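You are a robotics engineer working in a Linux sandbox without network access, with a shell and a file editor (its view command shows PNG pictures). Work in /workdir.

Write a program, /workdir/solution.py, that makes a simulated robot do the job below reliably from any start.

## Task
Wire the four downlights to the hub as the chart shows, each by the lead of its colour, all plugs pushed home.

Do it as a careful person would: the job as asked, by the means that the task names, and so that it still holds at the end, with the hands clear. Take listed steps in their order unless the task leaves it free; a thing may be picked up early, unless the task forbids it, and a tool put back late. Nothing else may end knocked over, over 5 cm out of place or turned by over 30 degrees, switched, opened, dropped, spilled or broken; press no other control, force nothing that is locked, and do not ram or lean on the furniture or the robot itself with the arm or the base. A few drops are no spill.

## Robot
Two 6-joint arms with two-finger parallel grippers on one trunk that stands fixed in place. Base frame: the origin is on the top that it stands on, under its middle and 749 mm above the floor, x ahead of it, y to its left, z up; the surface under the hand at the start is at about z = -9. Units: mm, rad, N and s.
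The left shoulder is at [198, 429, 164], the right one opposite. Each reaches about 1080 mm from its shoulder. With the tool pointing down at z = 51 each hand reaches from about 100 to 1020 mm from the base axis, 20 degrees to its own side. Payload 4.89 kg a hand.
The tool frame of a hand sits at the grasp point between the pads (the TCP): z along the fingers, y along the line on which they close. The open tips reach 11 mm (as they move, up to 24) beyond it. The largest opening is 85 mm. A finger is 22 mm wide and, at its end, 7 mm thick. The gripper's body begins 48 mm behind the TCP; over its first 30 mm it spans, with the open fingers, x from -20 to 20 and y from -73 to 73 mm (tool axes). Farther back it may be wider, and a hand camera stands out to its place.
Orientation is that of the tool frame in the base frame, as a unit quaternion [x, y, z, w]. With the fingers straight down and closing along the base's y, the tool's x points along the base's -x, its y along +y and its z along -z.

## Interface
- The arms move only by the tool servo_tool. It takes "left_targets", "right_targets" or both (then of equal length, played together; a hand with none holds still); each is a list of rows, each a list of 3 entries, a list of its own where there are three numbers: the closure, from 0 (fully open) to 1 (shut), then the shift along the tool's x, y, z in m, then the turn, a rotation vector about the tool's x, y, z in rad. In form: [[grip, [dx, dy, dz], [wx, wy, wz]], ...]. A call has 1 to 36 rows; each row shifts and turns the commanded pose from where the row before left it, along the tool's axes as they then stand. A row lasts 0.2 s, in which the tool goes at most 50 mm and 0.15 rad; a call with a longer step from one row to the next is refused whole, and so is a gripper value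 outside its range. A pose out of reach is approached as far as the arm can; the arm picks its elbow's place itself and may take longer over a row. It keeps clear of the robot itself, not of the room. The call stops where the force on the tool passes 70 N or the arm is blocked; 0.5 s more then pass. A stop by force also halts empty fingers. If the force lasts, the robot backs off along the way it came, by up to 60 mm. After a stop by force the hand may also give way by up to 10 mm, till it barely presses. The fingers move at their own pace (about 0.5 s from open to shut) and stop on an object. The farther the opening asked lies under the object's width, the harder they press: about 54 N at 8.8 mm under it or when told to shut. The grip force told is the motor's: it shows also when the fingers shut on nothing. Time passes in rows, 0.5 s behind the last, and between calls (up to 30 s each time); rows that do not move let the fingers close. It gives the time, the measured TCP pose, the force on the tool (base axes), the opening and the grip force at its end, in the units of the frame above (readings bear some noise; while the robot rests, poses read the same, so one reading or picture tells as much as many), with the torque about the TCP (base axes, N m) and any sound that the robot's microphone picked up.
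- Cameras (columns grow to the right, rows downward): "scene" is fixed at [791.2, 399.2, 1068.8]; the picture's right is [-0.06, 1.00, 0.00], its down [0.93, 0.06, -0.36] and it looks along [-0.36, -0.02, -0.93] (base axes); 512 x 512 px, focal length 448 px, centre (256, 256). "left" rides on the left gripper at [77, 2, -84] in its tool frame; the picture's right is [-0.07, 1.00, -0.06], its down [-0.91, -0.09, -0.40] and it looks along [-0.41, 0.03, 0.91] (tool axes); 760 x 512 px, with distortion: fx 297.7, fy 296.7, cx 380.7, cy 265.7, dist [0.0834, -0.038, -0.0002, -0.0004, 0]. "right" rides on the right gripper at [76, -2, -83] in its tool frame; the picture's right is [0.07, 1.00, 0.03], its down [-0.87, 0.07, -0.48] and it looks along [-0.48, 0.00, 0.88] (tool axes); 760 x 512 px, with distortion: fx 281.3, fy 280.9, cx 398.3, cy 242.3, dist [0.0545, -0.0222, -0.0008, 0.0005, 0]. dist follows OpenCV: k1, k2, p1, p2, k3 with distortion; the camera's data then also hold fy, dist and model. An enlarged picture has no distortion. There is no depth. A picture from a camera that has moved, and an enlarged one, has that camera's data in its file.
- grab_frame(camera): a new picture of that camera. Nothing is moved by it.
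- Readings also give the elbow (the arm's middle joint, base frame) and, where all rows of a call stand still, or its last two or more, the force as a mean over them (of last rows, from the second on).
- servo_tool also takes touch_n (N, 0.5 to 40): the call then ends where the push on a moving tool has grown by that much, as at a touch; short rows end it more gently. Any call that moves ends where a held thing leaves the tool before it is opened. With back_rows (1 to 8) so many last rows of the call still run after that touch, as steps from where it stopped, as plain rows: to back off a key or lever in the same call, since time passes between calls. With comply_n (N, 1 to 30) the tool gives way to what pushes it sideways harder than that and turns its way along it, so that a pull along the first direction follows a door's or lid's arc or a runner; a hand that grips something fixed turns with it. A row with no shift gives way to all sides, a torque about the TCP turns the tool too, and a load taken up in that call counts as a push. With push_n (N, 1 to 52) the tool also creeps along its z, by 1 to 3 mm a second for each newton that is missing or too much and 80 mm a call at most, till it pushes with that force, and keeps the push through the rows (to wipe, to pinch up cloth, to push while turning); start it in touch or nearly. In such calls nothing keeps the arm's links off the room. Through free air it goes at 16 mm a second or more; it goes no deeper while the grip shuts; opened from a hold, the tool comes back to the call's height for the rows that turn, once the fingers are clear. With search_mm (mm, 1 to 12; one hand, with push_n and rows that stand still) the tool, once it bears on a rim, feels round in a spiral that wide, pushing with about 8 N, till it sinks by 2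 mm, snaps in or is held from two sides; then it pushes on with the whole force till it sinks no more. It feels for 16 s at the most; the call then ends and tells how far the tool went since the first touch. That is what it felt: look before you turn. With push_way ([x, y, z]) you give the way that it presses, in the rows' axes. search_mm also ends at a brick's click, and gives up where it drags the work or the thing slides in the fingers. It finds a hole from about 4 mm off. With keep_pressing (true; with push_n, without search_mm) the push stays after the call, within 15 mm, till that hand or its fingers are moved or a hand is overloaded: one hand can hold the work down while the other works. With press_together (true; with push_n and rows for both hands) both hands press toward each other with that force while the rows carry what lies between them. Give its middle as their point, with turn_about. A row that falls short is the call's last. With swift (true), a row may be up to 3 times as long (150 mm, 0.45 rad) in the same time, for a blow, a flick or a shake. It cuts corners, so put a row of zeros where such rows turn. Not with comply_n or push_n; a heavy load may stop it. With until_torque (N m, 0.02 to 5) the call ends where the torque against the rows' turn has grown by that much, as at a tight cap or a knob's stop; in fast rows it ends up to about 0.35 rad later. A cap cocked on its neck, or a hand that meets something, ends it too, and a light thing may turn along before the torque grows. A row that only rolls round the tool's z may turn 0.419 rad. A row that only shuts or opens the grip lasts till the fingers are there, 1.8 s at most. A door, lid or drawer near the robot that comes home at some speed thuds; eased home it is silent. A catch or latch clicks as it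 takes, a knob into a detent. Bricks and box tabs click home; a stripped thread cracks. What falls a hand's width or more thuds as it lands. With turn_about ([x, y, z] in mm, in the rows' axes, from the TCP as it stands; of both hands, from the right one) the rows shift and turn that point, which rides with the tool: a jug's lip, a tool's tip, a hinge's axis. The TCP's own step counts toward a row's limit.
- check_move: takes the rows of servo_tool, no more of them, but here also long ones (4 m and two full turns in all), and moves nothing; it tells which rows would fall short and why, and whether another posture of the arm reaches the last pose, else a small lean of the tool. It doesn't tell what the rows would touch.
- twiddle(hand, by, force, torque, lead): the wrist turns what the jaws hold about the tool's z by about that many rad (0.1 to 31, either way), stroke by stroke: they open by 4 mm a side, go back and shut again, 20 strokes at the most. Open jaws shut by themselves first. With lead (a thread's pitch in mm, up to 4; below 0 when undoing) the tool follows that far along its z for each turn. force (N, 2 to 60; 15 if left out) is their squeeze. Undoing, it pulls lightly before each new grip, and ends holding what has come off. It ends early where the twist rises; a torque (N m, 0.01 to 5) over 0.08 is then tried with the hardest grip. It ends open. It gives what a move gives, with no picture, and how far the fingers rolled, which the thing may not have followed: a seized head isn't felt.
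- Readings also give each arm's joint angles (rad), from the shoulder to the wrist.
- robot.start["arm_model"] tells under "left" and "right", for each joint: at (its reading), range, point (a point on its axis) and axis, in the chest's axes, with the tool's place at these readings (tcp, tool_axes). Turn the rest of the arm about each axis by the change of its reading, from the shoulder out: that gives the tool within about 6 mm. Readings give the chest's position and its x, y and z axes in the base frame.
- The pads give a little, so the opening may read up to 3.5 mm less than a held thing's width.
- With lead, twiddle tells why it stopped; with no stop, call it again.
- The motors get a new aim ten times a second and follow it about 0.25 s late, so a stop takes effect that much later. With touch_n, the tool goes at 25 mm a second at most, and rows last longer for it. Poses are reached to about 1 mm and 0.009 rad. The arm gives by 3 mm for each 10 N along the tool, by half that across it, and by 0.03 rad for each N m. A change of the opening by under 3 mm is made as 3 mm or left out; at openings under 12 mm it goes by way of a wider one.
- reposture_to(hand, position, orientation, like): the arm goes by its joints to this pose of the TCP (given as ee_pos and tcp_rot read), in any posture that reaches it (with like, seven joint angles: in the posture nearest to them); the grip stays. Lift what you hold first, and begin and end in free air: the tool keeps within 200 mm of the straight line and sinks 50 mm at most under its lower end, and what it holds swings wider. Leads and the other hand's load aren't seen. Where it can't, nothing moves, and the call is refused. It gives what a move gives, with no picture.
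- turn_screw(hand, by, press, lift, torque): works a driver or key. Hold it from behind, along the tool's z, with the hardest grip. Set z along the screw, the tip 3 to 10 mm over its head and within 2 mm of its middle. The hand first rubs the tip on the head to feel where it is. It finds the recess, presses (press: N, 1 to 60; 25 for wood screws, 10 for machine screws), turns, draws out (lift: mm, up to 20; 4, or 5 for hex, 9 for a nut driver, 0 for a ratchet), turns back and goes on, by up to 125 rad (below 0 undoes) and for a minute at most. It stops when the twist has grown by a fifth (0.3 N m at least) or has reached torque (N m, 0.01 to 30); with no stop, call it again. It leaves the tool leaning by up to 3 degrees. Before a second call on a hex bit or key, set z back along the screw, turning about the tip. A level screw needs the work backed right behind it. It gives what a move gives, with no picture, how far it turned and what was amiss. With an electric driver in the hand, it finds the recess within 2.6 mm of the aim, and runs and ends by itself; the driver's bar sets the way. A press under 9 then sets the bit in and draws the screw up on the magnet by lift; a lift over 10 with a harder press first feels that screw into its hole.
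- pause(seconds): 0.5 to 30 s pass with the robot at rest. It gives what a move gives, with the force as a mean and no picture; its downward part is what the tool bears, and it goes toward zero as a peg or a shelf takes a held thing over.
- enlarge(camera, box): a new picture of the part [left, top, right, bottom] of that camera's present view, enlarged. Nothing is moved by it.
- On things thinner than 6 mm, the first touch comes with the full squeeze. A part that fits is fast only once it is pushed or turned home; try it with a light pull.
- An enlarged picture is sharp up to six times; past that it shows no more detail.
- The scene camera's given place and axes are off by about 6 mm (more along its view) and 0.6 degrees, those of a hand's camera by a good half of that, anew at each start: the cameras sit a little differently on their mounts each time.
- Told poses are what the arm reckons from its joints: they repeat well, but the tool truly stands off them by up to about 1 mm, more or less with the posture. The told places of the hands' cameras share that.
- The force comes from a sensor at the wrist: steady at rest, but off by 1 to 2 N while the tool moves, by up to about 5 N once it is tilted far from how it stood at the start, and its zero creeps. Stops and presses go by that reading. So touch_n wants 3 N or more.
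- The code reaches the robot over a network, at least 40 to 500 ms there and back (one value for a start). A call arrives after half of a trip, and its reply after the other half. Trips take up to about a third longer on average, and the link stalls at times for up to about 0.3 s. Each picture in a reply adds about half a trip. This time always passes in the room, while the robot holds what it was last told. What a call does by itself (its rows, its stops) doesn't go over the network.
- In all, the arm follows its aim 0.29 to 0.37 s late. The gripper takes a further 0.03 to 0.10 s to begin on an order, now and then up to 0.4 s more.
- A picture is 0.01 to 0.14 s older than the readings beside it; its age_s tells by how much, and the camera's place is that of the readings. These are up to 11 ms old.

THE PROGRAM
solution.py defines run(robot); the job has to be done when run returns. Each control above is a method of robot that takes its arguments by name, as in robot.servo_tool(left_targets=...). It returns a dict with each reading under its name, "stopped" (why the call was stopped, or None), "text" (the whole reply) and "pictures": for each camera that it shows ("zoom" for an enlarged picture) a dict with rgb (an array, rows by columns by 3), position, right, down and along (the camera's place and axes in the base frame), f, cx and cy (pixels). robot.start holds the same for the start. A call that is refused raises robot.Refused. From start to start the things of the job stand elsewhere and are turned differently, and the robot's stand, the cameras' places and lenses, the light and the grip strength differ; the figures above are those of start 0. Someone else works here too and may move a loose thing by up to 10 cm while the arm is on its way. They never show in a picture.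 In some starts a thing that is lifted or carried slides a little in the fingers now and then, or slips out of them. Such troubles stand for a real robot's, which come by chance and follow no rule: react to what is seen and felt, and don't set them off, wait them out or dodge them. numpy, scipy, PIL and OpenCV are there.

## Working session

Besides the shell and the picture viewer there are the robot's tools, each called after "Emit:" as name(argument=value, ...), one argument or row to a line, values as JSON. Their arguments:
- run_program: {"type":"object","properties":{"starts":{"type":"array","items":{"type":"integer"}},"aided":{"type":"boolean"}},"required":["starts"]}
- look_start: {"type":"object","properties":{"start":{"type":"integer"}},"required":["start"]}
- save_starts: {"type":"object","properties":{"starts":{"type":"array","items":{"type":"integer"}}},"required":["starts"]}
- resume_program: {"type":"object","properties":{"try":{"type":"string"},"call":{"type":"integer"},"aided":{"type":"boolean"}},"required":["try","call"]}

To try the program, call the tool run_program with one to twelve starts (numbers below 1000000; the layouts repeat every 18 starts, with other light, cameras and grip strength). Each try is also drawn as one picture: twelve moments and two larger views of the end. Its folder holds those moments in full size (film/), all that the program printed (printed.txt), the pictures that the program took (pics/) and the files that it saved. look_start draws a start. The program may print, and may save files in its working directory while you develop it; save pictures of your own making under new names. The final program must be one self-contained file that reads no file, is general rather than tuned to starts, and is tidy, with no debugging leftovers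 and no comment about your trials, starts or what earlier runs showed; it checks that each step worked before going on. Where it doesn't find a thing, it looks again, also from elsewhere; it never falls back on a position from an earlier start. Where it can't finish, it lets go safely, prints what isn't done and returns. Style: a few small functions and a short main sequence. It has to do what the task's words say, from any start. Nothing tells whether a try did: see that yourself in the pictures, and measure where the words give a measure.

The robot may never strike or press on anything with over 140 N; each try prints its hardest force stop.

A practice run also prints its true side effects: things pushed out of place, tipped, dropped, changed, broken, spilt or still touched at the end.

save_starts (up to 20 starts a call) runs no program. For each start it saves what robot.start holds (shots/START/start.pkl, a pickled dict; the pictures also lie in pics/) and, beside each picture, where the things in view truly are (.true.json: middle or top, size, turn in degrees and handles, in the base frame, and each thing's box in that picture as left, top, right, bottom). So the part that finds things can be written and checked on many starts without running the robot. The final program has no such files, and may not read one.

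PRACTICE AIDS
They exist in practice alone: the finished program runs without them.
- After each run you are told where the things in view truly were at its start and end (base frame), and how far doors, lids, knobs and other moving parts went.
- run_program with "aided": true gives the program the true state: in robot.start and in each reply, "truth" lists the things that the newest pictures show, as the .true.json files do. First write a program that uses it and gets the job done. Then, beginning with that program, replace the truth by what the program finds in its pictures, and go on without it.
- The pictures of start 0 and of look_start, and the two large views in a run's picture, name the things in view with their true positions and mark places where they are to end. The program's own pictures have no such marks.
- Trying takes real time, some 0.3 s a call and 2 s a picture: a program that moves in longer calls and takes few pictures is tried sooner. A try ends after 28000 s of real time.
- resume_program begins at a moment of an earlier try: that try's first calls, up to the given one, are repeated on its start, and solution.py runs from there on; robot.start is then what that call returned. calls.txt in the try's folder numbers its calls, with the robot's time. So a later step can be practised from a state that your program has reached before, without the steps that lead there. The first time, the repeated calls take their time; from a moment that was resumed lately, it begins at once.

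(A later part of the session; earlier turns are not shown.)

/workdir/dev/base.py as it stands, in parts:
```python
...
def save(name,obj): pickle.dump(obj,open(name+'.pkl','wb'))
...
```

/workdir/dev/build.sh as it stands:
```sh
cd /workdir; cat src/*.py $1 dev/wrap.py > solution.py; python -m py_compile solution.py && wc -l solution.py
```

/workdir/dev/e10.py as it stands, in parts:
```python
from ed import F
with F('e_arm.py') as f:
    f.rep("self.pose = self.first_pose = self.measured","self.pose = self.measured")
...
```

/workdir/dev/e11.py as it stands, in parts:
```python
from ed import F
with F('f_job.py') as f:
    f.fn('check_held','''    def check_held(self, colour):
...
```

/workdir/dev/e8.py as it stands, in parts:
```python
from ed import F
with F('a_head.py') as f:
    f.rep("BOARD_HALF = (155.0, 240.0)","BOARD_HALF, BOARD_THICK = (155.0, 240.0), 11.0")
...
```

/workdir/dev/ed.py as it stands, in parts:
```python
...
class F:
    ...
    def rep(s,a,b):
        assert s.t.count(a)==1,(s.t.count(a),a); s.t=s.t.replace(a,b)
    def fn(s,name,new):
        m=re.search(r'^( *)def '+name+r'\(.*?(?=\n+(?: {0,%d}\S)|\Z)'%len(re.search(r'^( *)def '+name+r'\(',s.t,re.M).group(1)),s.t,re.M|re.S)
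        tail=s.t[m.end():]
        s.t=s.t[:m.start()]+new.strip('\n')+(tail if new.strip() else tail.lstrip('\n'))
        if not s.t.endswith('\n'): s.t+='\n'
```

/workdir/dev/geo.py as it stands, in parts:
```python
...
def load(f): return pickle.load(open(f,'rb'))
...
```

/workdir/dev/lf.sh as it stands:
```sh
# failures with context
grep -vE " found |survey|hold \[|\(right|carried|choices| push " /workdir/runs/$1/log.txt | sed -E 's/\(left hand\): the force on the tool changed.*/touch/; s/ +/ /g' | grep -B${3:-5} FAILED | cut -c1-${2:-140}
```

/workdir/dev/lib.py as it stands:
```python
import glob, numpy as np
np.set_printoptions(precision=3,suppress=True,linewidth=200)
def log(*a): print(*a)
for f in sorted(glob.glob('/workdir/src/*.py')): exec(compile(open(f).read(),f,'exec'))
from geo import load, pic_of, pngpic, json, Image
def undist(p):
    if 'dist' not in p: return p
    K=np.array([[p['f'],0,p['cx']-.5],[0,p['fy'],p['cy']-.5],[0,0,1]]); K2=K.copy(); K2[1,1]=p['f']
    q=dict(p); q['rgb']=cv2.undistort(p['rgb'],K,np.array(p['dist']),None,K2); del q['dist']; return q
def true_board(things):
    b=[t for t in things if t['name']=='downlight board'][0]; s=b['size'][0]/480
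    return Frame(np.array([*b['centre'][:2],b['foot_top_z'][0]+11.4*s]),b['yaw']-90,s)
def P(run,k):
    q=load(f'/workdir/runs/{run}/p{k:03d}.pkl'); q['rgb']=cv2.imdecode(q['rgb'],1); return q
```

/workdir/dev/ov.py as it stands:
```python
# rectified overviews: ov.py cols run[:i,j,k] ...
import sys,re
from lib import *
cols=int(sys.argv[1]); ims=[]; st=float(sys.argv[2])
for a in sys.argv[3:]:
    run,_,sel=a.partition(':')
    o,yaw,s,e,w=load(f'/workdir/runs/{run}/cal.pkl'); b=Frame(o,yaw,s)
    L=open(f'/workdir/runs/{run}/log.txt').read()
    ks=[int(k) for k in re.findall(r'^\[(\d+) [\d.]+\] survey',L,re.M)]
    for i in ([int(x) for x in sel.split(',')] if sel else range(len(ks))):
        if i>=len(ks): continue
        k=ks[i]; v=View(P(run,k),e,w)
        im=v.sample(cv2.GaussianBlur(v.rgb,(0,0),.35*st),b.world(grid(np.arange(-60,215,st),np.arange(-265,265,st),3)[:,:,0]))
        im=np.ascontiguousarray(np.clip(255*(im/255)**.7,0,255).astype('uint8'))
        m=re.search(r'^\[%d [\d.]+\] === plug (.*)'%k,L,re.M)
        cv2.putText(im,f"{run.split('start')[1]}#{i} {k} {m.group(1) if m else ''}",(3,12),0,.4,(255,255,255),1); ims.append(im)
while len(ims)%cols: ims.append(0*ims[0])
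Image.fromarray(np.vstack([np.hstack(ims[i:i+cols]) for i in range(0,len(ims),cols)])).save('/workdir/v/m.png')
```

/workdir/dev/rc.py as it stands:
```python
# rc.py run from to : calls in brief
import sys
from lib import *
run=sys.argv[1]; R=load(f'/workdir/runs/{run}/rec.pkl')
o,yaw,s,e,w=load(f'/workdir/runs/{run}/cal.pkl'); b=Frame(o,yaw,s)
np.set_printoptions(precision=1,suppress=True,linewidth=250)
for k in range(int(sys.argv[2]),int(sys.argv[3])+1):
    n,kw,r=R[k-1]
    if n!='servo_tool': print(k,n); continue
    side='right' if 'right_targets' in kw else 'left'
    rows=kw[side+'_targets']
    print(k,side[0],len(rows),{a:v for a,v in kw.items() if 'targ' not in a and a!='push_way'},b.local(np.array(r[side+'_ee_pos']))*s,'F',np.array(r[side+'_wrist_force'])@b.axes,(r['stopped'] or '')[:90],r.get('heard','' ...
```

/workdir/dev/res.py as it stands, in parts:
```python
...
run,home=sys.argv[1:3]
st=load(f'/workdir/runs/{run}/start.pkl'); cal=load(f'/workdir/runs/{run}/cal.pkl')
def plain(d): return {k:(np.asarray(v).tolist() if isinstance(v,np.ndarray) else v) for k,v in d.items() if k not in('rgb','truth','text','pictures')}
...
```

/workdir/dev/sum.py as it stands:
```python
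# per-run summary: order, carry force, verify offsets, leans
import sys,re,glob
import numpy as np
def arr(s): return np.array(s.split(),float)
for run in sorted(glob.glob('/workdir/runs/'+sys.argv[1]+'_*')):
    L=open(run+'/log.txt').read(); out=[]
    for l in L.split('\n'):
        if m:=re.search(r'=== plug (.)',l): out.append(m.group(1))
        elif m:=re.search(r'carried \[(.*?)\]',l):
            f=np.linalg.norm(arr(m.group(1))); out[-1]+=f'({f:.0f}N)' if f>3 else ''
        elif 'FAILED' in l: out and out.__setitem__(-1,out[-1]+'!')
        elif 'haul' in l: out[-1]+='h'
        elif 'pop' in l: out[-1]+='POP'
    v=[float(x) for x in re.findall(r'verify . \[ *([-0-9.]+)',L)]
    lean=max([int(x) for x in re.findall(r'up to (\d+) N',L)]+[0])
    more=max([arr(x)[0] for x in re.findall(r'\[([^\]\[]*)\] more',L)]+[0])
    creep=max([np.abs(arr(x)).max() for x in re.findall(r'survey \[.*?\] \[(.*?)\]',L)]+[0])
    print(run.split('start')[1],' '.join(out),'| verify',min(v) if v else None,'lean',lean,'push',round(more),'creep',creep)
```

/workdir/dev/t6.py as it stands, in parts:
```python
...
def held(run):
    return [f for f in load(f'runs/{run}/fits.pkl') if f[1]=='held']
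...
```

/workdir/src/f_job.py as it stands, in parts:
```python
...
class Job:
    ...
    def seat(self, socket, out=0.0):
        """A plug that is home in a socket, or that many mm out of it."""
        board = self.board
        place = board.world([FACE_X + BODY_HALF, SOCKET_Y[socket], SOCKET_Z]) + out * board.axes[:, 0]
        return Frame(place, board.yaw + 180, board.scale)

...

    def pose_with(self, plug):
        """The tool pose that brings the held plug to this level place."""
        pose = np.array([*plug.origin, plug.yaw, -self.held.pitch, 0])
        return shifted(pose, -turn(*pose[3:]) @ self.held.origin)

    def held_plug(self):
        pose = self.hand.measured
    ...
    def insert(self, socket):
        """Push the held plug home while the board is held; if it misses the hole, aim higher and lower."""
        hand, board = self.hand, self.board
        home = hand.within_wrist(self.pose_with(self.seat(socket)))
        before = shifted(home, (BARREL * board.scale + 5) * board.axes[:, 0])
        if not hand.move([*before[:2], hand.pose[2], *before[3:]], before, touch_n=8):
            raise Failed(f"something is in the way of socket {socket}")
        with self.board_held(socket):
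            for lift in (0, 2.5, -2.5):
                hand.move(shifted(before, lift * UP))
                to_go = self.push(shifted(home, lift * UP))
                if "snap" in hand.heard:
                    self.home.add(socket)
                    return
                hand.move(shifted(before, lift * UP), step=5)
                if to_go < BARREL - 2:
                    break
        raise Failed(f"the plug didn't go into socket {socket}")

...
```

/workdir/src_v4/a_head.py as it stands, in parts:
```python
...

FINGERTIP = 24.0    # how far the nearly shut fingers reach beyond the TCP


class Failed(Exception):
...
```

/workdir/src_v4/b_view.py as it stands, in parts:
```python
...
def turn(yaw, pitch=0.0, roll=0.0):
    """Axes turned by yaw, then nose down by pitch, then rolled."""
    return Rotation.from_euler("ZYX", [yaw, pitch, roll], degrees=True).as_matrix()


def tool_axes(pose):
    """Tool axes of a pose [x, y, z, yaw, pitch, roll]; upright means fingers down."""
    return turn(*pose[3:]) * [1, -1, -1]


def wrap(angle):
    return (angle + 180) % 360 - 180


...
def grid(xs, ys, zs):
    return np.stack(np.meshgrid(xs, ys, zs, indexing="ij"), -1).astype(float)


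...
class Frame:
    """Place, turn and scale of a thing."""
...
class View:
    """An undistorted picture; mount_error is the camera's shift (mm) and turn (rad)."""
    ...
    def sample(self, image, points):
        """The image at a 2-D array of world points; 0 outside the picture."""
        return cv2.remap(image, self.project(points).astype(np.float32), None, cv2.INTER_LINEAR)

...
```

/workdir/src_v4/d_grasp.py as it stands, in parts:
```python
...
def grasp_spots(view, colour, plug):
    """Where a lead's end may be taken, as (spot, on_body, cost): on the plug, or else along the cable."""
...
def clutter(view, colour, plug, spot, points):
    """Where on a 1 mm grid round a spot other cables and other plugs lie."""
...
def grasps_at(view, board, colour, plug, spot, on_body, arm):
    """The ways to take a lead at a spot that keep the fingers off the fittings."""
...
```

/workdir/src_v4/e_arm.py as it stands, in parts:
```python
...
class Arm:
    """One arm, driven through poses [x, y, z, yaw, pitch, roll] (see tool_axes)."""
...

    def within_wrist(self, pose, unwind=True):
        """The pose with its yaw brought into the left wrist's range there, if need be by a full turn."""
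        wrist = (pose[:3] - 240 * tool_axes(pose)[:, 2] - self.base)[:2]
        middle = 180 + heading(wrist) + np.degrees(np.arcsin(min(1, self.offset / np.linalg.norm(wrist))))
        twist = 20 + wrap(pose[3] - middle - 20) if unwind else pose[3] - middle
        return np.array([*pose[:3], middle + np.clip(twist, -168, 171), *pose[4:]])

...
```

```bash
cd /workdir; export PYTHONPATH=dev:$PYTHONPATH; python dev/sum.py 019; grep -E "board|adjust" runs/019_start127/log.txt | cut -c1-190; grep -vE " found |survey|choices|right hand|hold |down|verify|heard" runs/019_start127/log.txt | sed -E 's/ +/ /g; s/^\[([0-9]+) [0-9.]+\]/\1/' | sed -n '/=== plug D/,$p' | grep -vE " push " | cut -c1-150 | head -36;  grep " push " runs/019_start127/log.txt | sed -E 's/ +/ /g; s/^\[([0-9]+) [0-9.]+\]/\1/' | awk '$1>190 && $1<300' | head -44
```

```text
111 2 1 4 B C D A 3 | verify -0.51 lean 0 push 26 creep 0.78
113 2 4 1 3 B A C D | verify -1.03 lean 0 push 47 creep 0.82
117 4! 1 4 2 3 B A C D | verify -0.78 lean 0 push 54 creep 0.6
119 2 1 4 3 B! A B C D | verify -0.87 lean 0 push 27 creep 0.6
122 2 1 3 B A C 4! 4 D | verify -0.87 lean 0 push 24 creep 0.6
123 2 4 1! 3 B 1 A C D | verify -0.73 lean 0 push 33 creep 0.82
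126 2 4 3 1 B A C D | verify -0.94 lean 0 push 23 creep 0.73
127 2 4 1 3 B A! C D! Ah A! D! A D! D! D! D! D! D | verify -0.89 lean 0 push 51 creep 3.09
133 2 1 3 B A C 4! D 4! 4 | verify -0.48 lean 0 push 35 creep 1.2
134 4 1 B 3 A 2 C D | verify -0.86 lean 0 push 45 creep 3.09
136 2 4 3! B 1! 1 3 A C D | verify -0.71 lean 36 push 44 creep 5.34
142 2 4 1 3! B 3! A C 3 D | verify -0.73 lean 0 push 25 creep 0.6
[18 34.3] adjust 0.13 0.5
[20 36.2] board [467.27 289.66   4.72] 43.83 1.13 err [ 0.76  5.05  0.26  0.04 -0.09  0.02] white [1.01 1.01 0.99] [0.28 0.38 0.38 0.21] ([467.0, 290.0, 26.0], 134.0, [545.0, 353.0, 71.0])
222 === plug D red
226 inspect red [ 88.22 148.66 5.26] [107.35 -0.07 -7.24] 0.0 true [0.16 0.62 0.33] tilt 90
226 grasp [-1.98 -2.12 16.69] [0. 0. 0.] 22.58 0.0 True
229 gripped 13.9 [ 2.68 -0. -19.02] -0.12 [ 0.3 -0.1 0.6]
230 carried [ 0.09 -1.34 -0.2 ]
231 held red [ 9.6 199.71 59.84] [179.79 0.98 -0.23] 0.01 [0.67 0.21 0.38] hook 0.0 13.9 true [-0.56 0.33 -0.44] tilt 90
258 FAILED the plug didn't go into socket D
260 === plug A yellow
260 grasp [-2. -0. 20.09] [331.49 0. 0. ] 33.99 0.0 True
263 haul [143. -89. 2.] -20.56 2.9
268 === plug A yellow
272 inspect yellow [ 21.53 -147.73 13.71] [-78.8 27.55 15.75] 0.01 true [ 0.04 -0.45 -1.24] tilt 58
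272 grasp [-2. 4.13 14.63] [-0. 27.55 0. ] 22.58 0.27 True
275 gripped 13.9 [ 2.05 -0. -17.5 ] 0.02 [ 0.6 -1.9 -0.7]
276 carried [-0.35 -0.22 -0.7 ]
277 held yellow [ 9.13 -200.01 60.21] [-179.74 1.98 0.02] 0.01 [1.17 0.26 0.45] hook 0.0 13.9 true [-0.97 -0.17 -1.86] tilt 86
301 > stopped in row 1 (left hand): the force on the tool changed by as much as was asked; the commanded pose now li
303 FAILED the plug didn't go into socket A
305 === plug D red
309 inspect red [ 26.72 168.63 6.19] [147.29 -0.46 -6.42] 0.0 true [-0.47 -0.4 -0.73] tilt 90
309 grasp [-1.87 -1.78 15.81] [0. 0. 0.] 22.58 0.0 True
312 gripped 13.9 [ 2.61 -0. -18.08] -0.34 [-0.2 -0.8 0.8]
313 carried [-0.12 -0.99 -0.6 ]
314 held red [ 9.48 199.57 59.95] [179.94 0.46 0.13] 0.01 [0.82 0.02 0.06] hook 0.0 13.9 true [-1.14 -0.09 -0.56] tilt 90
341 FAILED the plug didn't go into socket D
343 === plug A yellow
347 inspect yellow [ 22.31 -186.81 6.76] [-128.8 0.15 10.95] 0.0 true [-0.33 -0.5 -1.37] tilt 90
347 grasp [-2.04 2.91 15.05] [-0. 0. 0.] 22.58 0.02 True
350 gripped 13.9 [ 2.68 0. -17.54] 0.31 [-0.4 -0.8 0.2]
351 carried [-0.44 0.84 -0.8 ]
352 held yellow [ 9.55 -200.49 60.17] [-179.83 0.35 -0.17] 0.01 [0.41 0.22 0.24] hook 0.0 13.9 true [-1.11 0.45 -1.81] tilt 90
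373 === plug D red
377 inspect red [ 21.78 189.81 5.21] [139.35 -0.25 -6.14] 0.0 true [-0.08 -0.13 0.38] tilt 90
377 grasp [-1.93 -1.8 16.79] [0. 0. 0.] 22.58 0.0 True
380 gripped 13.9 [ 2.26 -0. -19.48] -0.25 [-0.8 -0.7 0.5]
381 carried [-0.62 -1.21 -0.3 ]
204 push 9.2 [9.14 0.17 0.52] [ 1.2 0.09 -0.2 ] 
205 push 6.7 [ 8.44 -0.12 0.32] [5.37 0.39 0.4 ] 
206 push 4.2 [ 7.1 -0.22 0.92] [11.32 -0.2 -0.7 ] 
207 push 1.7 [5.6 0.53 0.82] [12.42 1.52 -1.6 ] 
208 push -0.8 [5.39 0.45 1.12] [19.05 2.22 0.1 ] 
209 push -3.3 [3.76 0.49 1.02] [21.34 0.85 -1.3 ] 
210 push -5.8 [2.98 0.69 1.42] [28.72 -0.14 -2.9 ] 
211 push -8.3 [2.77 0.61 1.62] [35.11 2.18 -2. ] 
212 push -10.8 [2.48 0.61 1.92] [41.21 1.03 -1.6 ] 
213 push -13.3 [0.29 0.64 1.42] [41.31 -0.46 -2.4 ] 
214 push -15.8 [-1.33 0.25 1.32] [44.26 0.59 -2.6 ] snap
215 push 0 [-3.89 1.05 1.42] [50.29 3.54 -4.1 ] more
237 push 9.2 [ 9.26 -0.11 -0.57] [ 0.42 0.29 -0.2 ] 
238 push 6.7 [7.92 0.23 0.33] [ 3.76 -0.73 -1.9 ] 
239 push 4.2 [ 5.93 0.34 -0.37] [ 9.97 0.21 -2.5 ] 
240 push 1.7 [ 5.23 0.33 -0.17] [13.51 -0.17 -2. ] 
241 push -0.8 [4.1 0.03 0.03] [18.22 1.52 -3.4 ] 
242 push -3.3 [4.1 0.03 0.03] [18.22 1.67 -3.5 ] 
243 push -5.8 [4.1 0.03 0.03] [17.87 1.59 -3.3 ] 
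244 push -8.3 [4.1 0.03 0.03] [18.08 1.66 -3.1 ] 
245 push -10.8 [4.1 0.03 0.03] [17.87 1.59 -3.3 ] 
246 push -13.3 [4.1 0.03 0.03] [18.01 1.73 -3.2 ] 
247 push -15.8 [4.1 0.03 0.03] [17.87 1.59 -3.2 ] 
248 push -18.3 [4.1 0.03 0.03] [17.73 1.59 -3.1 ] 
249 push -20.8 [4.03 0.1 0.03] [17.94 1.52 -3.3 ] 
250 push -23.3 [4.03 0.1 0.03] [17.73 1.45 -3.3 ] 
283 push 9.2 [9.37 0.3 0.16] [ 0.21 0.36 -0.5 ] 
284 push 6.7 [8.31 0.07 0.46] [3.95 0.76 0.3 ] 
285 push 4.2 [ 7.6 -0.08 1.46] [10.6 0.29 1.3 ] 
286 push 1.7 [5.26 0.53 3.06] [8.81 2.31 4.6 ] 
287 push -0.8 [4.62 0.59 3.16] [13.58 0.19 1. ] 
288 push -3.3 [3.71 0.36 3.36] [18.58 1.03 0.1 ] 
289 push -5.8 [2.72 0.49 3.26] [23.62 0.18 -1.2 ] 
290 push -8.3 [2.65 0.42 3.36] [29.88 2.32 -1.2 ] 
291 push -10.8 [2.43 0.49 3.46] [38.39 0.46 -0.4 ] 
292 push -13.3 [2.29 0.49 3.56] [44.6 1.39 -1. ] 
293 push -15.8 [2.08 0.55 3.66] [50.43 -0.65 -2.1 ] 
294 push -18.3 [-1.6 0.36 3.36] [47.97 -1.46 -1.4 ] 
295 push -20.8 [-1.67 0.43 3.46] [53.84 -1.45 0.4 ] 
```

```bash
cd /workdir && export PYTHONPATH=dev:$PYTHONPATH; python - <<'E'
from lib import *
R=load('runs/019_start127/rec.pkl')
for k in (241,242):
    print(k,R[k-1][1]); print(R[k-1][2]['text'][:1500] if k==242 else ''); 
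print(list(R[241][2]))
E
python dev/rc.py 019_start127 232 236; python dev/rc.py 019_start127 251 254;  grep " push " runs/019_start127/log.txt | sed -E 's/ +/ /g; s/^\[([0-9]+) [0-9.]+\]/\1/' | tail -10; grep -E "gripped|hold " runs/019_start127/log.txt | tail -6
```

```text
241 {'left_targets': [[1.0, [0.0025008630140077254, -1.669303936797782e-05, 0.00039456835297352767], [0.0, 0.0, 0.0]]]}

242 {'left_targets': [[1.0, [0.0025014712527733217, 0.0001524712760736298, 0.0006745676923398995], [0.0, 0.0, 0.0]]]}
clock: 469.6
left_ee_pos: [293.0, 436.6, 53.2]
left_tcp_rot: [-0.375, 0.927, 0.003, 0.011]
left_wrist_force: [12.1, 12.9, -3.8]
left_torque: [0.4, -0.3, -0.07]
left_grip_width: 13.9
left_grip_force: 49.0
left_joint angles: [-0.684, -0.585, 0.0, 2.77, 2.206, 1.571, 0.086]
left_elbow: [-117.0, 265.9, 518.0]
right_ee_pos: [309.4, 315.0, 87.0]
right_tcp_rot: [0.862, -0.366, -0.323, -0.136]
right_wrist_force: [-9.0, -12.3, 48.4]
right_still pressing with: 48
right_torque: [-0.33, 0.21, -0.15]
right_grip_width: 0.0
right_grip_force: 37.9
right_joint angles: [0.857, 0.724, 0.0, 1.443, 2.243, 0.857, -1.456]
right_elbow: [238.9, -202.2, 482.0]
left joints allow a turn about the tool's z of: [3.142, -2.967]
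chest position: [-0.1, -0.1, 164.1]
chest axes: [[1.0, 0.0, 0.0004], [0.0, 1.0, 0.0004], [-0.0004, -0.0004, 1.0]]
['stopped', 'text', 'clock', 'left_ee_pos', 'left_tcp_rot', 'left_wrist_force', 'left_torque', 'left_grip_width', 'left_grip_force', 'left_joint angles', 'left_elbow', 'right_ee_pos', 'right_tcp_rot', 'right_wrist_force', 'right_still pressing with', 'right_torque', 'right_grip_width', 'right_grip_force', 'right_joint angles', 'right_elbow', "left joints allow a turn about the tool's z of", 'chest position', 'chest axes', 'truth']
232 l 2 {'touch_n': 8} [-12.7 226.4  48.4] F [-0.5 -0.9  0.1]  
233 r 12 {} [-96.8 128.6  88.9] F [-0.8  0.9  3.1]  
234 r 5 {'touch_n': 4} [-96.5 127.9  82.4] F [-1.3  0.8  3.6] stopped in row 5 (right hand): the force on the tool changed by as much as was asked; the  
235 r 8 {'push_n': 48, 'keep_pressing': True} [-96.3 127.6  82.3] F [-15.2  -2.5  48.3]  
236 l 1 {} [-12.7 226.6  48.6] F [-0.5 -0.9 -0.3]  
251 l 1 {} [ -2.5 225.6  53.9] F [-1.2 -0.9  0. ]  
252 l 3 {} [-12.8 226.3  49. ] F [-0.5 -1.3 -0.2]  
253 r 5 {} [-96.  128.8  96.7] F [-1.2  1.4  1.8]  
254 r 12 {} [-137.4 -330.4  103.7] F [-1.4  1.   2.6]  
552 push -20.8 [3.9 0.04 1.04] [15.4 1.26 -3.3 ] 
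553 push -23.3 [3.9 0.04 1.04] [15.47 1.19 -3.3 ] 
578 push 9.2 [ 9.13 -0.06 -0.01] [ 0.01 -0.57 -0.7 ] 
579 push 6.7 [7.78 0.13 0.59] [ 2.34 -0.6 -0.6 ] 
580 push 4.2 [ 6.37 -0.04 0.69] [9.46 1.01 0.4 ] 
581 push 1.7 [4.74 0.01 1.49] [11.89 -0.36 0.2 ] 
582 push -0.8 [3.47 0.13 1.69] [16.13 -0.57 0. ] 
583 push -3.3 [2.12 0.17 1.79] [19.23 0.33 -0.9 ] 
584 push -5.8 [-0.14 -0.01 1.89] [20.78 0.78 -2.2 ] snap
585 push 0 [-1.41 0.11 1.69] [17.38 0.72 -1.8 ] more
[494 900.9] gripped 13.9 [  1.6   -0.   -18.57] -0.34 [-0.6 -0.8  0.6]
[500 917.3] hold [-13.72   0.05  48.2 ]
[532 962.5] gripped 13.9 [  2.35   0.   -18.09] -0.39 [0.1 0.2 0.5]
[538 980.5] hold [-13.87   0.33  48.6 ]
[570 1026.0] gripped 13.9 [  7.56  -0.   -18.12] -0.29 [-0.2  0.   0.3]
[576 1043.4] hold [-13.37   0.12  48.1 ]
```

View /workdir/runs/019_start127/film.png

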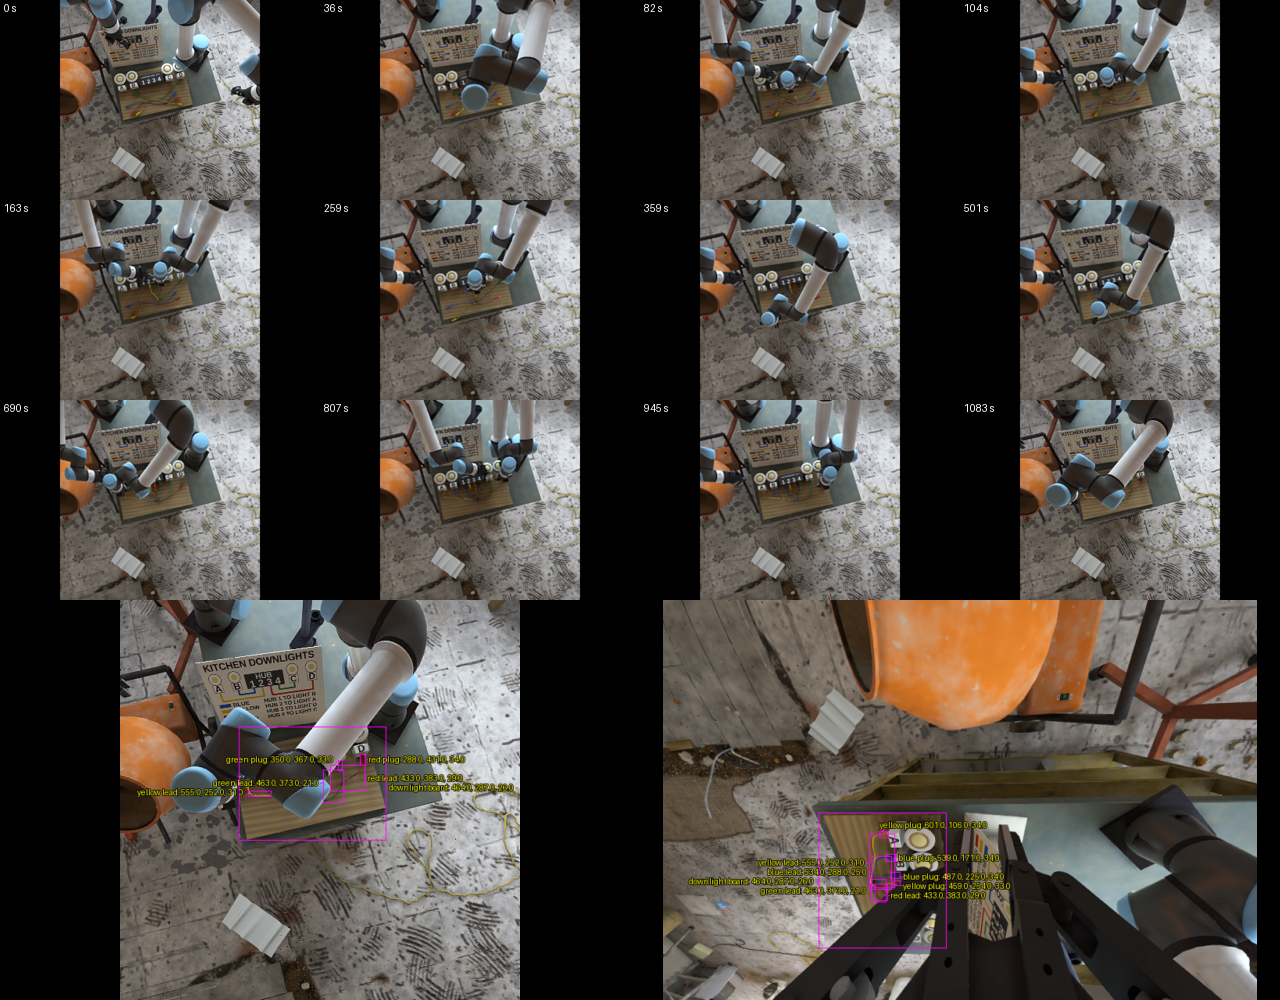

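```bash
cd /workdir && export PYTHONPATH=dev:$PYTHONPATH; python - <<'E'
from lib import *
import glob,re
np.set_printoptions(precision=3,suppress=True,linewidth=250)
m=load('runs/019_start127/start.pkl')['arm_model']
print(m['left']['range']); print(m['right']['range'])
for run in sorted(glob.glob('runs/01[89]_*')):
    R=load(run+'/rec.pkl')
    q=np.array([r['left_joint angles'] for n,kw,r in R if n=='servo_tool']); p=np.array([r['left_ee_pos'] for n,kw,r in R if n=='servo_tool'])
    qr=np.array([r['right_joint angles'] for n,kw,r in R if n=='servo_tool'])
    i=q[:,3].argmax()
    L=open(run+'/log.txt').read()
    print(run[9:],'elbow',q[i,3],p[i].round(),round(np.hypot(*(p[i,:2]-[60,420]))),'right elbow min',qr[:,3].min(),'reach msgs',[ (a,b[0]) for a,b in re.findall(r'^\[(\d+) .*?(left|right) hand out of reach',L,re.M)])
E
grep -h "out of reach" runs/01[89]_*/log.txt | sed -E 's/.*approached as far as the arm can: //; s/rows? [0-9, -]+//g' | sort | uniq -c
```

```text
[[-2.96706, 2.96706], [-1.65806, 1.95477], [0.0, 0.0], [0.03491, 2.86234], [-1.15192, 4.76475], [-2.96706, 2.96706], [-3.05433, 3.05433]]
[[-2.96706, 2.96706], [-1.65806, 1.95477], [0.0, 0.0], [0.03491, 2.86234], [-1.15192, 4.76475], [-2.96706, 2.96706], [-3.05433, 3.05433]]
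start0 elbow 2.759 [302. 431.  49.] 243 right elbow min 0.857 reach msgs []
start1 elbow 2.766 [292. 435.  52.] 232 right elbow min 0.939 reach msgs []
start10 elbow 2.494 [404. 502.  61.] 354 right elbow min 0.365 reach msgs []
start12 elbow 2.585 [369. 360.  54.] 314 right elbow min 0.482 reach msgs []
start13 elbow 2.604 [370. 419.  58.] 310 right elbow min 0.042 reach msgs [('275', 'r')]
start16 elbow 2.74 [300. 443.  57.] 241 right elbow min 0.857 reach msgs []
start17 elbow 2.606 [361. 399.  61.] 302 right elbow min 0.942 reach msgs []
start2 elbow 2.642 [354. 432.  53.] 295 right elbow min 0.773 reach msgs []
start4 elbow 2.723 [311. 394.  54.] 252 right elbow min 0.62 reach msgs []
start6 elbow 2.637 [352. 476.  53.] 297 right elbow min 0.024 reach msgs [('268', 'r')]
start7 elbow 2.74 [307. 388.  50.] 249 right elbow min 0.939 reach msgs []
start8 elbow 2.691 [307. 509.  59.] 262 right elbow min 0.616 reach msgs []
start111 elbow 2.684 [329. 408.  59.] 269 right elbow min 0.473 reach msgs []
start113 elbow 2.684 [326. 394.  58.] 267 right elbow min 1.22 reach msgs []
start117 elbow 2.768 [292. 457.  55.] 235 right elbow min 0.763 reach msgs []
start119 elbow 2.679 [326. 490.  53.] 275 right elbow min 0.557 reach msgs []
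start122 elbow 2.642 [347. 409.  55.] 287 right elbow min 0.702 reach msgs []
start123 elbow 2.756 [298. 398.  55.] 239 right elbow min 1.194 reach msgs []
start126 elbow 2.751 [302. 431.  48.] 243 right elbow min 0.836 reach msgs []
start127 elbow 2.77 [293. 437.  53.] 234 right elbow min 0.956 reach msgs []
start133 elbow 2.752 [305. 387.  50.] 247 right elbow min 0.927 reach msgs []
start134 elbow 2.726 [301. 504.  59.] 255 right elbow min 0.63 reach msgs []
start136 elbow 2.529 [390. 492.  60.] 338 right elbow min 0.347 reach msgs []
start142 elbow 2.728 [303. 445.  57.] 244 right elbow min 0.836 reach msgs []
      2 (: joint 3 at its end (1 is at the shoul
```

```bash
cd /workdir && export PYTHONPATH=dev:$PYTHONPATH; cat > dev/e12.py <<'E'
from ed import F
with F('a_head.py') as f:
    f.rep('''reach beyond the TCP
''','''reach beyond the TCP
FOLDED = 275.0      # a wrist nearer than this to the arm's base has no room left for a push
''')
with F('e_arm.py') as f:
    f.rep('''    def within_wrist(''','''    def wrist(self, pose):
        """Where the wrist is at a pose, seen from above and from the arm's base."""
        return (pose[:3] - 240 * tool_axes(pose)[:, 2] - self.base)[:2]

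    def within_wrist(''')
    f.rep('''        wrist = (pose[:3] - 240 * tool_axes(pose)[:, 2] - self.base)[:2]
''','''        wrist = self.wrist(pose)
''')
with F('f_job.py') as f:
    f.fn('pose_with','''    def pose_with(self, plug):
        """The tool pose that brings the held plug to this place."""
        axes = plug.axes @ turn(0, -self.held.pitch)
        yaw, pitch, roll = Rotation.from_matrix(axes).as_euler("ZYX", degrees=True)
        return np.array([*plug.origin - axes @ self.held.origin, plug.yaw + wrap(yaw - plug.yaw), pitch, roll])
''')
    f.rep('''        home = hand.within_wrist(self.pose_with(self.seat(socket)))
''','''        rolled = [self.pose_with(replace(self.seat(socket), roll=roll)) for roll in (0, 8, -8, 16, -16)]
        home = hand.within_wrist(max(rolled, key=lambda pose: min(np.linalg.norm(hand.wrist(pose)), FOLDED)))
''')
E
python dev/e12.py; python dev/res.py 019_start127 1234ABC; sed -n '370,373p' runs/019_start127/calls.txt
```

```text
1067 solution.py
370 695.8 s servo_tool
371 697.2 s servo_tool
372 700.3 s servo_tool
373 700.6 s enlarge
```

Emit:
resume_program(
  try="019_start127",
  call=372,
  aided=true,
)

```text
start 127: the program ran to its end; ended at 772 s after 43 calls; force stops 0; side effects: none; picture: runs/020_start127/film.png
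truly, at the start (base frame, mm): blue lead middle [552.0, 335.0, 8.0]; blue plug middle [674.0, 191.0, 11.0], turned -40.0 degrees; blue plug middle [410.0, 445.0, 11.0], turned 29.0 degrees; yellow lead middle [542.0, 362.0, 11.0]; yellow plug middle [688.0, 284.0, 11.0], turned 32.0 degrees; yellow plug middle [456.0, 523.0, 11.0], turned 81.0 degrees; red lead middle [560.0, 350.0, 8.0]; red plug middle [704.0, 249.0, 11.0], turned 44.0 degrees; red plug middle [430.0, 486.0, 11.0], turned -38.0 degrees; green lead middle [482.0, 349.0, 8.0]; green plug middle [565.0, 195.0, 11.0], turned -99.0 degrees; green plug middle [315.0, 414.0, 11.0], turned 14.0 degrees; wiring chart middle [272.0, 10.0, 120.0], turned 130.0 degrees; downlight board middle [467.0, 290.0, 26.0], turned 134.0 degrees
truly, at the end (base frame, mm): blue lead middle [534.0, 288.0, 24.0]; blue plug middle [539.0, 171.0, 34.0], turned 136.0 degrees; blue plug middle [487.0, 225.0, 34.0], turned 94.0 degrees; yellow lead middle [556.0, 251.0, 31.0]; yellow plug middle [601.0, 106.0, 34.0], turned -47.0 degrees; yellow plug middle [459.0, 254.0, 33.0], turned 99.0 degrees; red lead middle [433.0, 383.0, 29.0]; red plug middle [431.0, 283.0, 34.0], turned -24.0 degrees; red plug middle [288.0, 431.0, 34.0], turned -46.0 degrees; green lead middle [463.0, 373.0, 21.0]; green plug middle [403.0, 312.0, 34.0], turned -31.0 degrees; green plug middle [350.0, 367.0, 33.0], turned 134.0 degrees; downlight board middle [464.0, 287.0, 26.0], turned 134.0 degrees
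All eight plugs are home.
```

```bash
cd /workdir && export PYTHONPATH=dev:$PYTHONPATH; grep -E "push|hold|verify|>" runs/020_start127/log.txt | sed -E 's/ +/ /g' | cut -c1-110; python - <<'E'
from lib import *
R=load('runs/020_start127/rec.pkl')
print([r['left_joint angles'][3] for n,kw,r in R if n=='servo_tool'])
E
python dev/ov.py 4 1.3 019_start127:4,5,6,7 019_start136:2,3,5,6 019_start133:6,7,8,9 019_start142:3,4,5,6; for s in 136 133 142; do echo "-- $s"; sh dev/lf.sh 019_start$s 120 5 | sed 's/true .*//' | grep -E "grasp|gripped|FAILED|held"; done
```

```text
[17 730.6] > stopped in row 4 (right hand): the force on the tool changed by as much as was asked; the command
[18 733.1] hold [-13.87 0.62 48.5 ]
[20 735.3] push 9.2 [9.47 0.13 0.08] [ 0.07 -0.21 -0.3 ] 
[21 736.4] push 6.7 [7.91 0.24 0.58] [ 3.16 1.4 -0.9 ] 
[22 737.5] push 4.2 [ 6.36 -0.06 0.18] [ 9.33 0.44 -1.3 ] 
[23 738.6] push 1.7 [ 4.53 -0.1 0.18] [12.3 0.35 -1.8 ] 
[24 739.8] push -0.8 [ 3.75 -0.04 0.28] [17.63 -1.05 -2.3 ] 
[25 740.9] push -3.3 [2.54 0.01 0.18] [19.55 -1.93 -0.6 ] 
[26 742.0] > heard: snap
[26 742.0] push -5.8 [-0.5 -0.11 0.18] [21.33 1.49 -0.4 ] snap
[27 743.5] push 0 [-1.2 -0.26 0.18] [31.73 1.45 -3.6 ] more
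[36 758.4] verify C [-0.22 0.18 -0. ] 0.01
[36 758.4] verify D [ 0.07 0.57 -0. ] 0.05
[38 761.7] verify 1 [ 0.36 -0.08 -0. ] 0.04
[38 761.7] verify 2 [-0.14 0.39 0. ] 0.0
[38 761.7] verify 3 [-0.4 0.87 0.01] 0.0
[38 761.7] verify 4 [ 0.36 0.95 -0. ] 0.01
[40 764.3] verify A [-0.43 -0.41 0. ] 0.01
[40 764.3] verify B [ 0.06 -0.6 -0. ] 0.02
[1.264, 1.264, 2.297, 2.316, 2.592, 2.707, 2.707, 2.628, 2.634, 2.635, 2.634, 2.634, 2.634, 2.642, 2.644, 2.649, 2.655, 2.66, 2.662, 2.665, 2.667, 2.669, 2.669, 2.669, 2.665, 2.564, 1.278, 2.318, 2.033, 1.599, 1.134, 1.134, 1.134]
-- 136
[93 170.7] grasp [-32.59 2.08 15.95] [-0.46 0. 0. ] 16.0 6.2 False
[96 177.3] gripped 2.3 [ 35.74 0. -19. ] 0.0 [ 0. -0.1 0.2]
[100 185.1] FAILED the red plug has to be taken anew
[136 244.8] grasp [-7. 2.69 18.65] [ 0. -4.87 0. ] 22.27 1.01 True
[139 251.2] gripped 13.6 [ 7.17 0. -21.32] 0.01 [ 0.1 -0.9 -0.2]
[141 266.4] held blue [ 9.68 -53.65 59.21] [179.89 0.57 -0.21] 0.01 [ 0.76 -0.31 -0.25] hook 0.0 13.6 
[160 295.3] FAILED the plug didn't go into socket 1
-- 133
[195 332.2] grasp [-66.93 5.03 19.46] [-9.75 0. 0. ] 16.0 7.2 False
[198 338.4] gripped 2.7 [ 68.81 0. -19. ] 0.0 [-0.2 -0.7 0.1]
[202 346.5] FAILED the green plug has to be taken anew
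[237 399.1] grasp [-34.17 0.3 15.82] [-1.22 0. 0. ] 12.0 7.04 False
[240 405.2] gripped 1.6 [ 34.74 0. -19. ] 0.0 [ 0.2 -0.5 0.4]
[244 411.6] FAILED the green plug has to be taken anew
-- 142
[111 202.1] grasp [-26.45 3.39 16.46] [1.67 0. 0. ] 12.0 7.54 False
[114 208.2] gripped 7.6 [ 28.33 0. -19. ] 0.0 [0.2 0.9 2.5]
[118 214.5] FAILED the red plug has to be taken anew
[152 266.8] grasp [-32.82 2.2 17.31] [-0.5 0. 0. ] 16.0 6.2 False
[155 272.9] gripped 2.8 [ 35.07 0. -19. ] 0.0 [-0.7 -0.1 0.1]
[159 280.3] FAILED the red plug has to be taken anew
```

View /workdir/v/m.png

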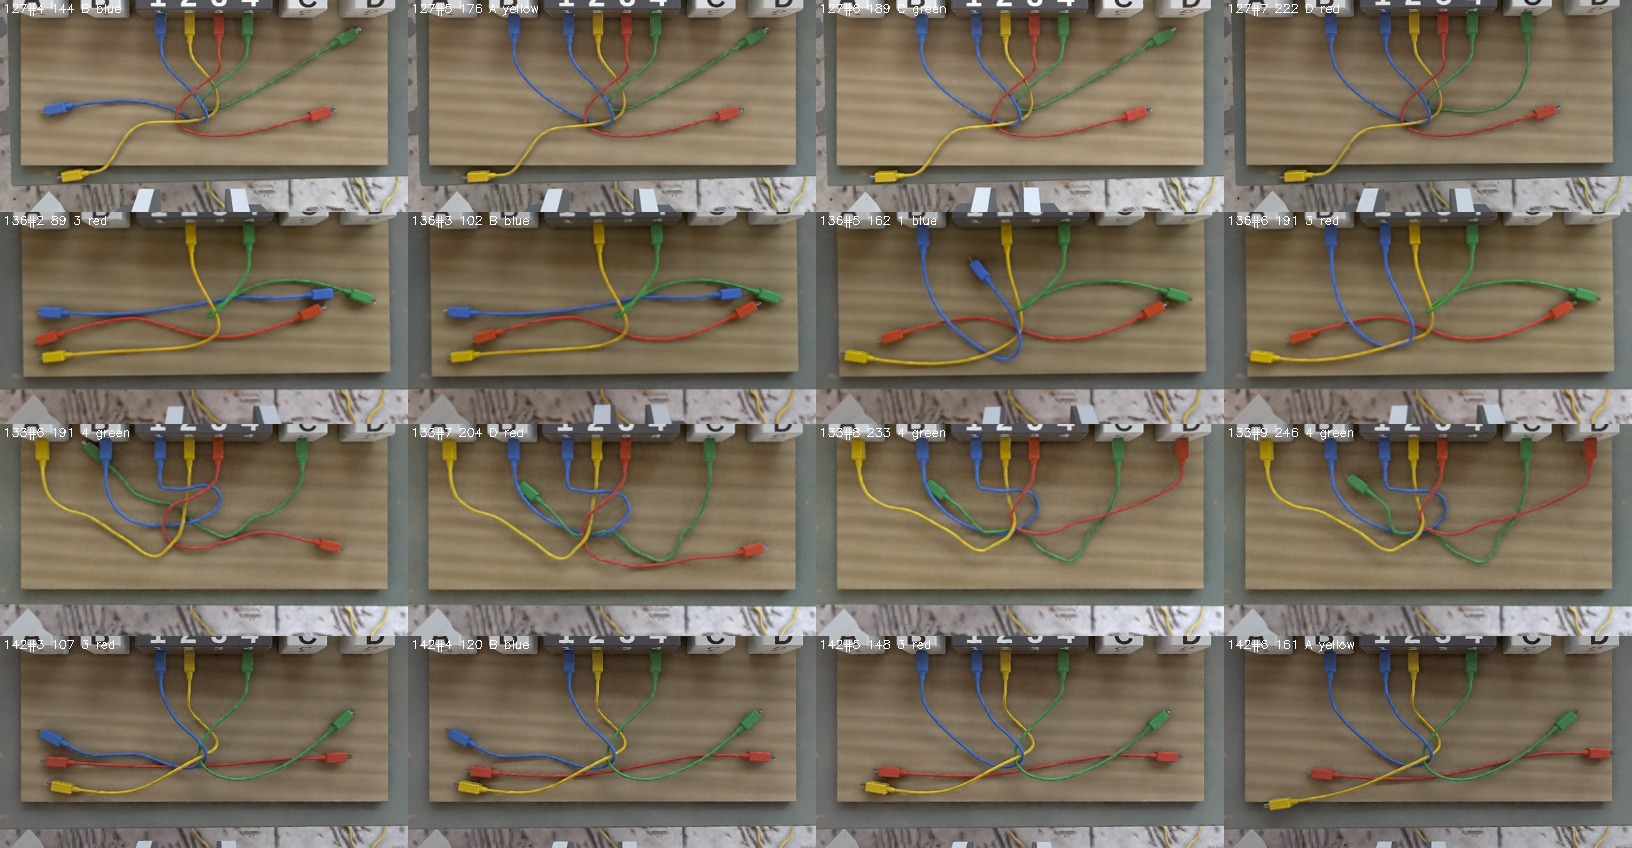

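```bash
cd /workdir && export PYTHONPATH=dev:$PYTHONPATH; sh dev/build.sh; cat dev/lib.py; cat > dev/t17.py <<'E'
# t17.py RUN:k ... : grasp costs from the close view + clutter picture
import sys,re
from lib import *
ims=[]
for a in sys.argv[1:]:
    run,k=a.split(':'); k=int(k)
    o,yaw,s,e,w=load(f'/workdir/runs/{run}/cal.pkl')
    viv=np.float32(re.search(r'white \[.*?\] \[(.*?)\]',open(f'/workdir/runs/{run}/log.txt').read()).group(1).split())
    f=[f for f in load(f'/workdir/runs/{run}/fits.pkl') if f[0]==k][0]
    colour=f[2]; b=Frame(f[7],f[8],f[9]); plug=Frame(f[3],f[4],f[9],f[5],f[6]); v=View(P(run,k),e,w,viv)
    class Rb: start=load(f'/workdir/runs/{run}/start.pkl')
    arm=Arm(Rb,'left')
    print(a,colour,viv,[round(min([g.cost for g in grasps_at(v,b,colour,plug,sp,ob,arm)]+[99])+c,1) for sp,ob,c in grasp_spots(v,colour,plug)])
    pts=plug.origin+grid(np.arange(-50,35,.33),np.arange(-45,45,.33),0)[:,:,0]@turn(plug.yaw).T
    sp=replace(plug,roll=0); c,p=clutter(v,colour,plug,sp,pts)
    im=np.clip(255*(v.sample(v.rgb,pts)/255)**.7,0,255); col=v.sample(v.colours,pts)
    m=np.clip(col@np.float32([[0,0,255],[255,255,0],[255,0,0],[0,255,0]]),0,255)
    ims.append(np.vstack([im,m]))
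Image.fromarray(np.hstack(ims).astype('uint8')).save('/workdir/v/m.png')
E
python dev/t17.py 019_start142:111 019_start142:152 019_start136:93 018_start16:$(grep -B1 "False" runs/018_start16/log.txt | grep inspect | head -1 | sed -E 's/^\[([0-9]+).*/\1/') 018_start7:$(grep -B1 "False$" runs/018_start7/log.txt | grep inspect | head -1 | sed -E 's/^\[([0-9]+).*/\1/')
```

```text
1054 solution.py
import glob, numpy as np
np.set_printoptions(precision=3,suppress=True,linewidth=200)
def log(*a): print(*a)
for f in sorted(glob.glob('/workdir/src/*.py')): exec(compile(open(f).read(),f,'exec'))
from geo import load, pic_of, pngpic, json, Image
def undist(p):
    if 'dist' not in p: return p
    K=np.array([[p['f'],0,p['cx']-.5],[0,p['fy'],p['cy']-.5],[0,0,1]]); K2=K.copy(); K2[1,1]=p['f']
    q=dict(p); q['rgb']=cv2.undistort(p['rgb'],K,np.array(p['dist']),None,K2); del q['dist']; return q
def true_board(things):
    b=[t for t in things if t['name']=='downlight board'][0]; s=b['size'][0]/480
    return Frame(np.array([*b['centre'][:2],b['foot_top_z'][0]+11.4*s]),b['yaw']-90,s)
def P(run,k):
    q=load(f'/workdir/runs/{run}/p{k:03d}.pkl'); q['rgb']=cv2.imdecode(q['rgb'],1); return q
019_start142:111 red [0.28 0.37 0.38 0.21] [np.float32(14.8), np.float32(15.0), np.float32(12.7), np.float32(11.7), np.float32(7.5), np.float32(8.2), np.float32(9.1), np.float32(9.7), np.float32(9.9), np.float32(9.5), np.float32(8.9)]
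019_start142:152 red [0.28 0.37 0.38 0.21] [np.float32(57.3), np.float32(67.3), np.float32(35.8), np.float32(15.4), np.float32(6.5), np.float32(6.2), np.float32(6.4), np.float32(6.6), np.float32(6.8), np.float32(7.0), np.float32(7.2)]
019_start136:93 red [0.28 0.43 0.38 0.21] [np.float32(27.6), np.float32(28.7), np.float32(21.4), np.float32(13.1), np.float32(6.5), np.float32(6.2), np.float32(6.4), np.float32(6.9), np.float32(7.6), np.float32(8.0), np.float32(8.2)]
018_start16:120 red [0.28 0.41 0.38 0.21] [np.float32(29.3), np.float32(30.8), np.float32(25.3), np.float32(20.3), np.float32(32.6), np.float32(48.6), np.float32(51.8), np.float32(36.9), np.float32(21.6), np.float32(13.6)]
018_start7:111 red [0.28 0.36 0.38 0.21] [np.float32(26.8), np.float32(39.2), np.float32(13.7), np.float32(8.0), np.float32(6.5), np.float32(6.2), np.float32(6.4), np.float32(6.6), np.float32(6.8), np.float32(7.0), np.float32(7.2)]
```

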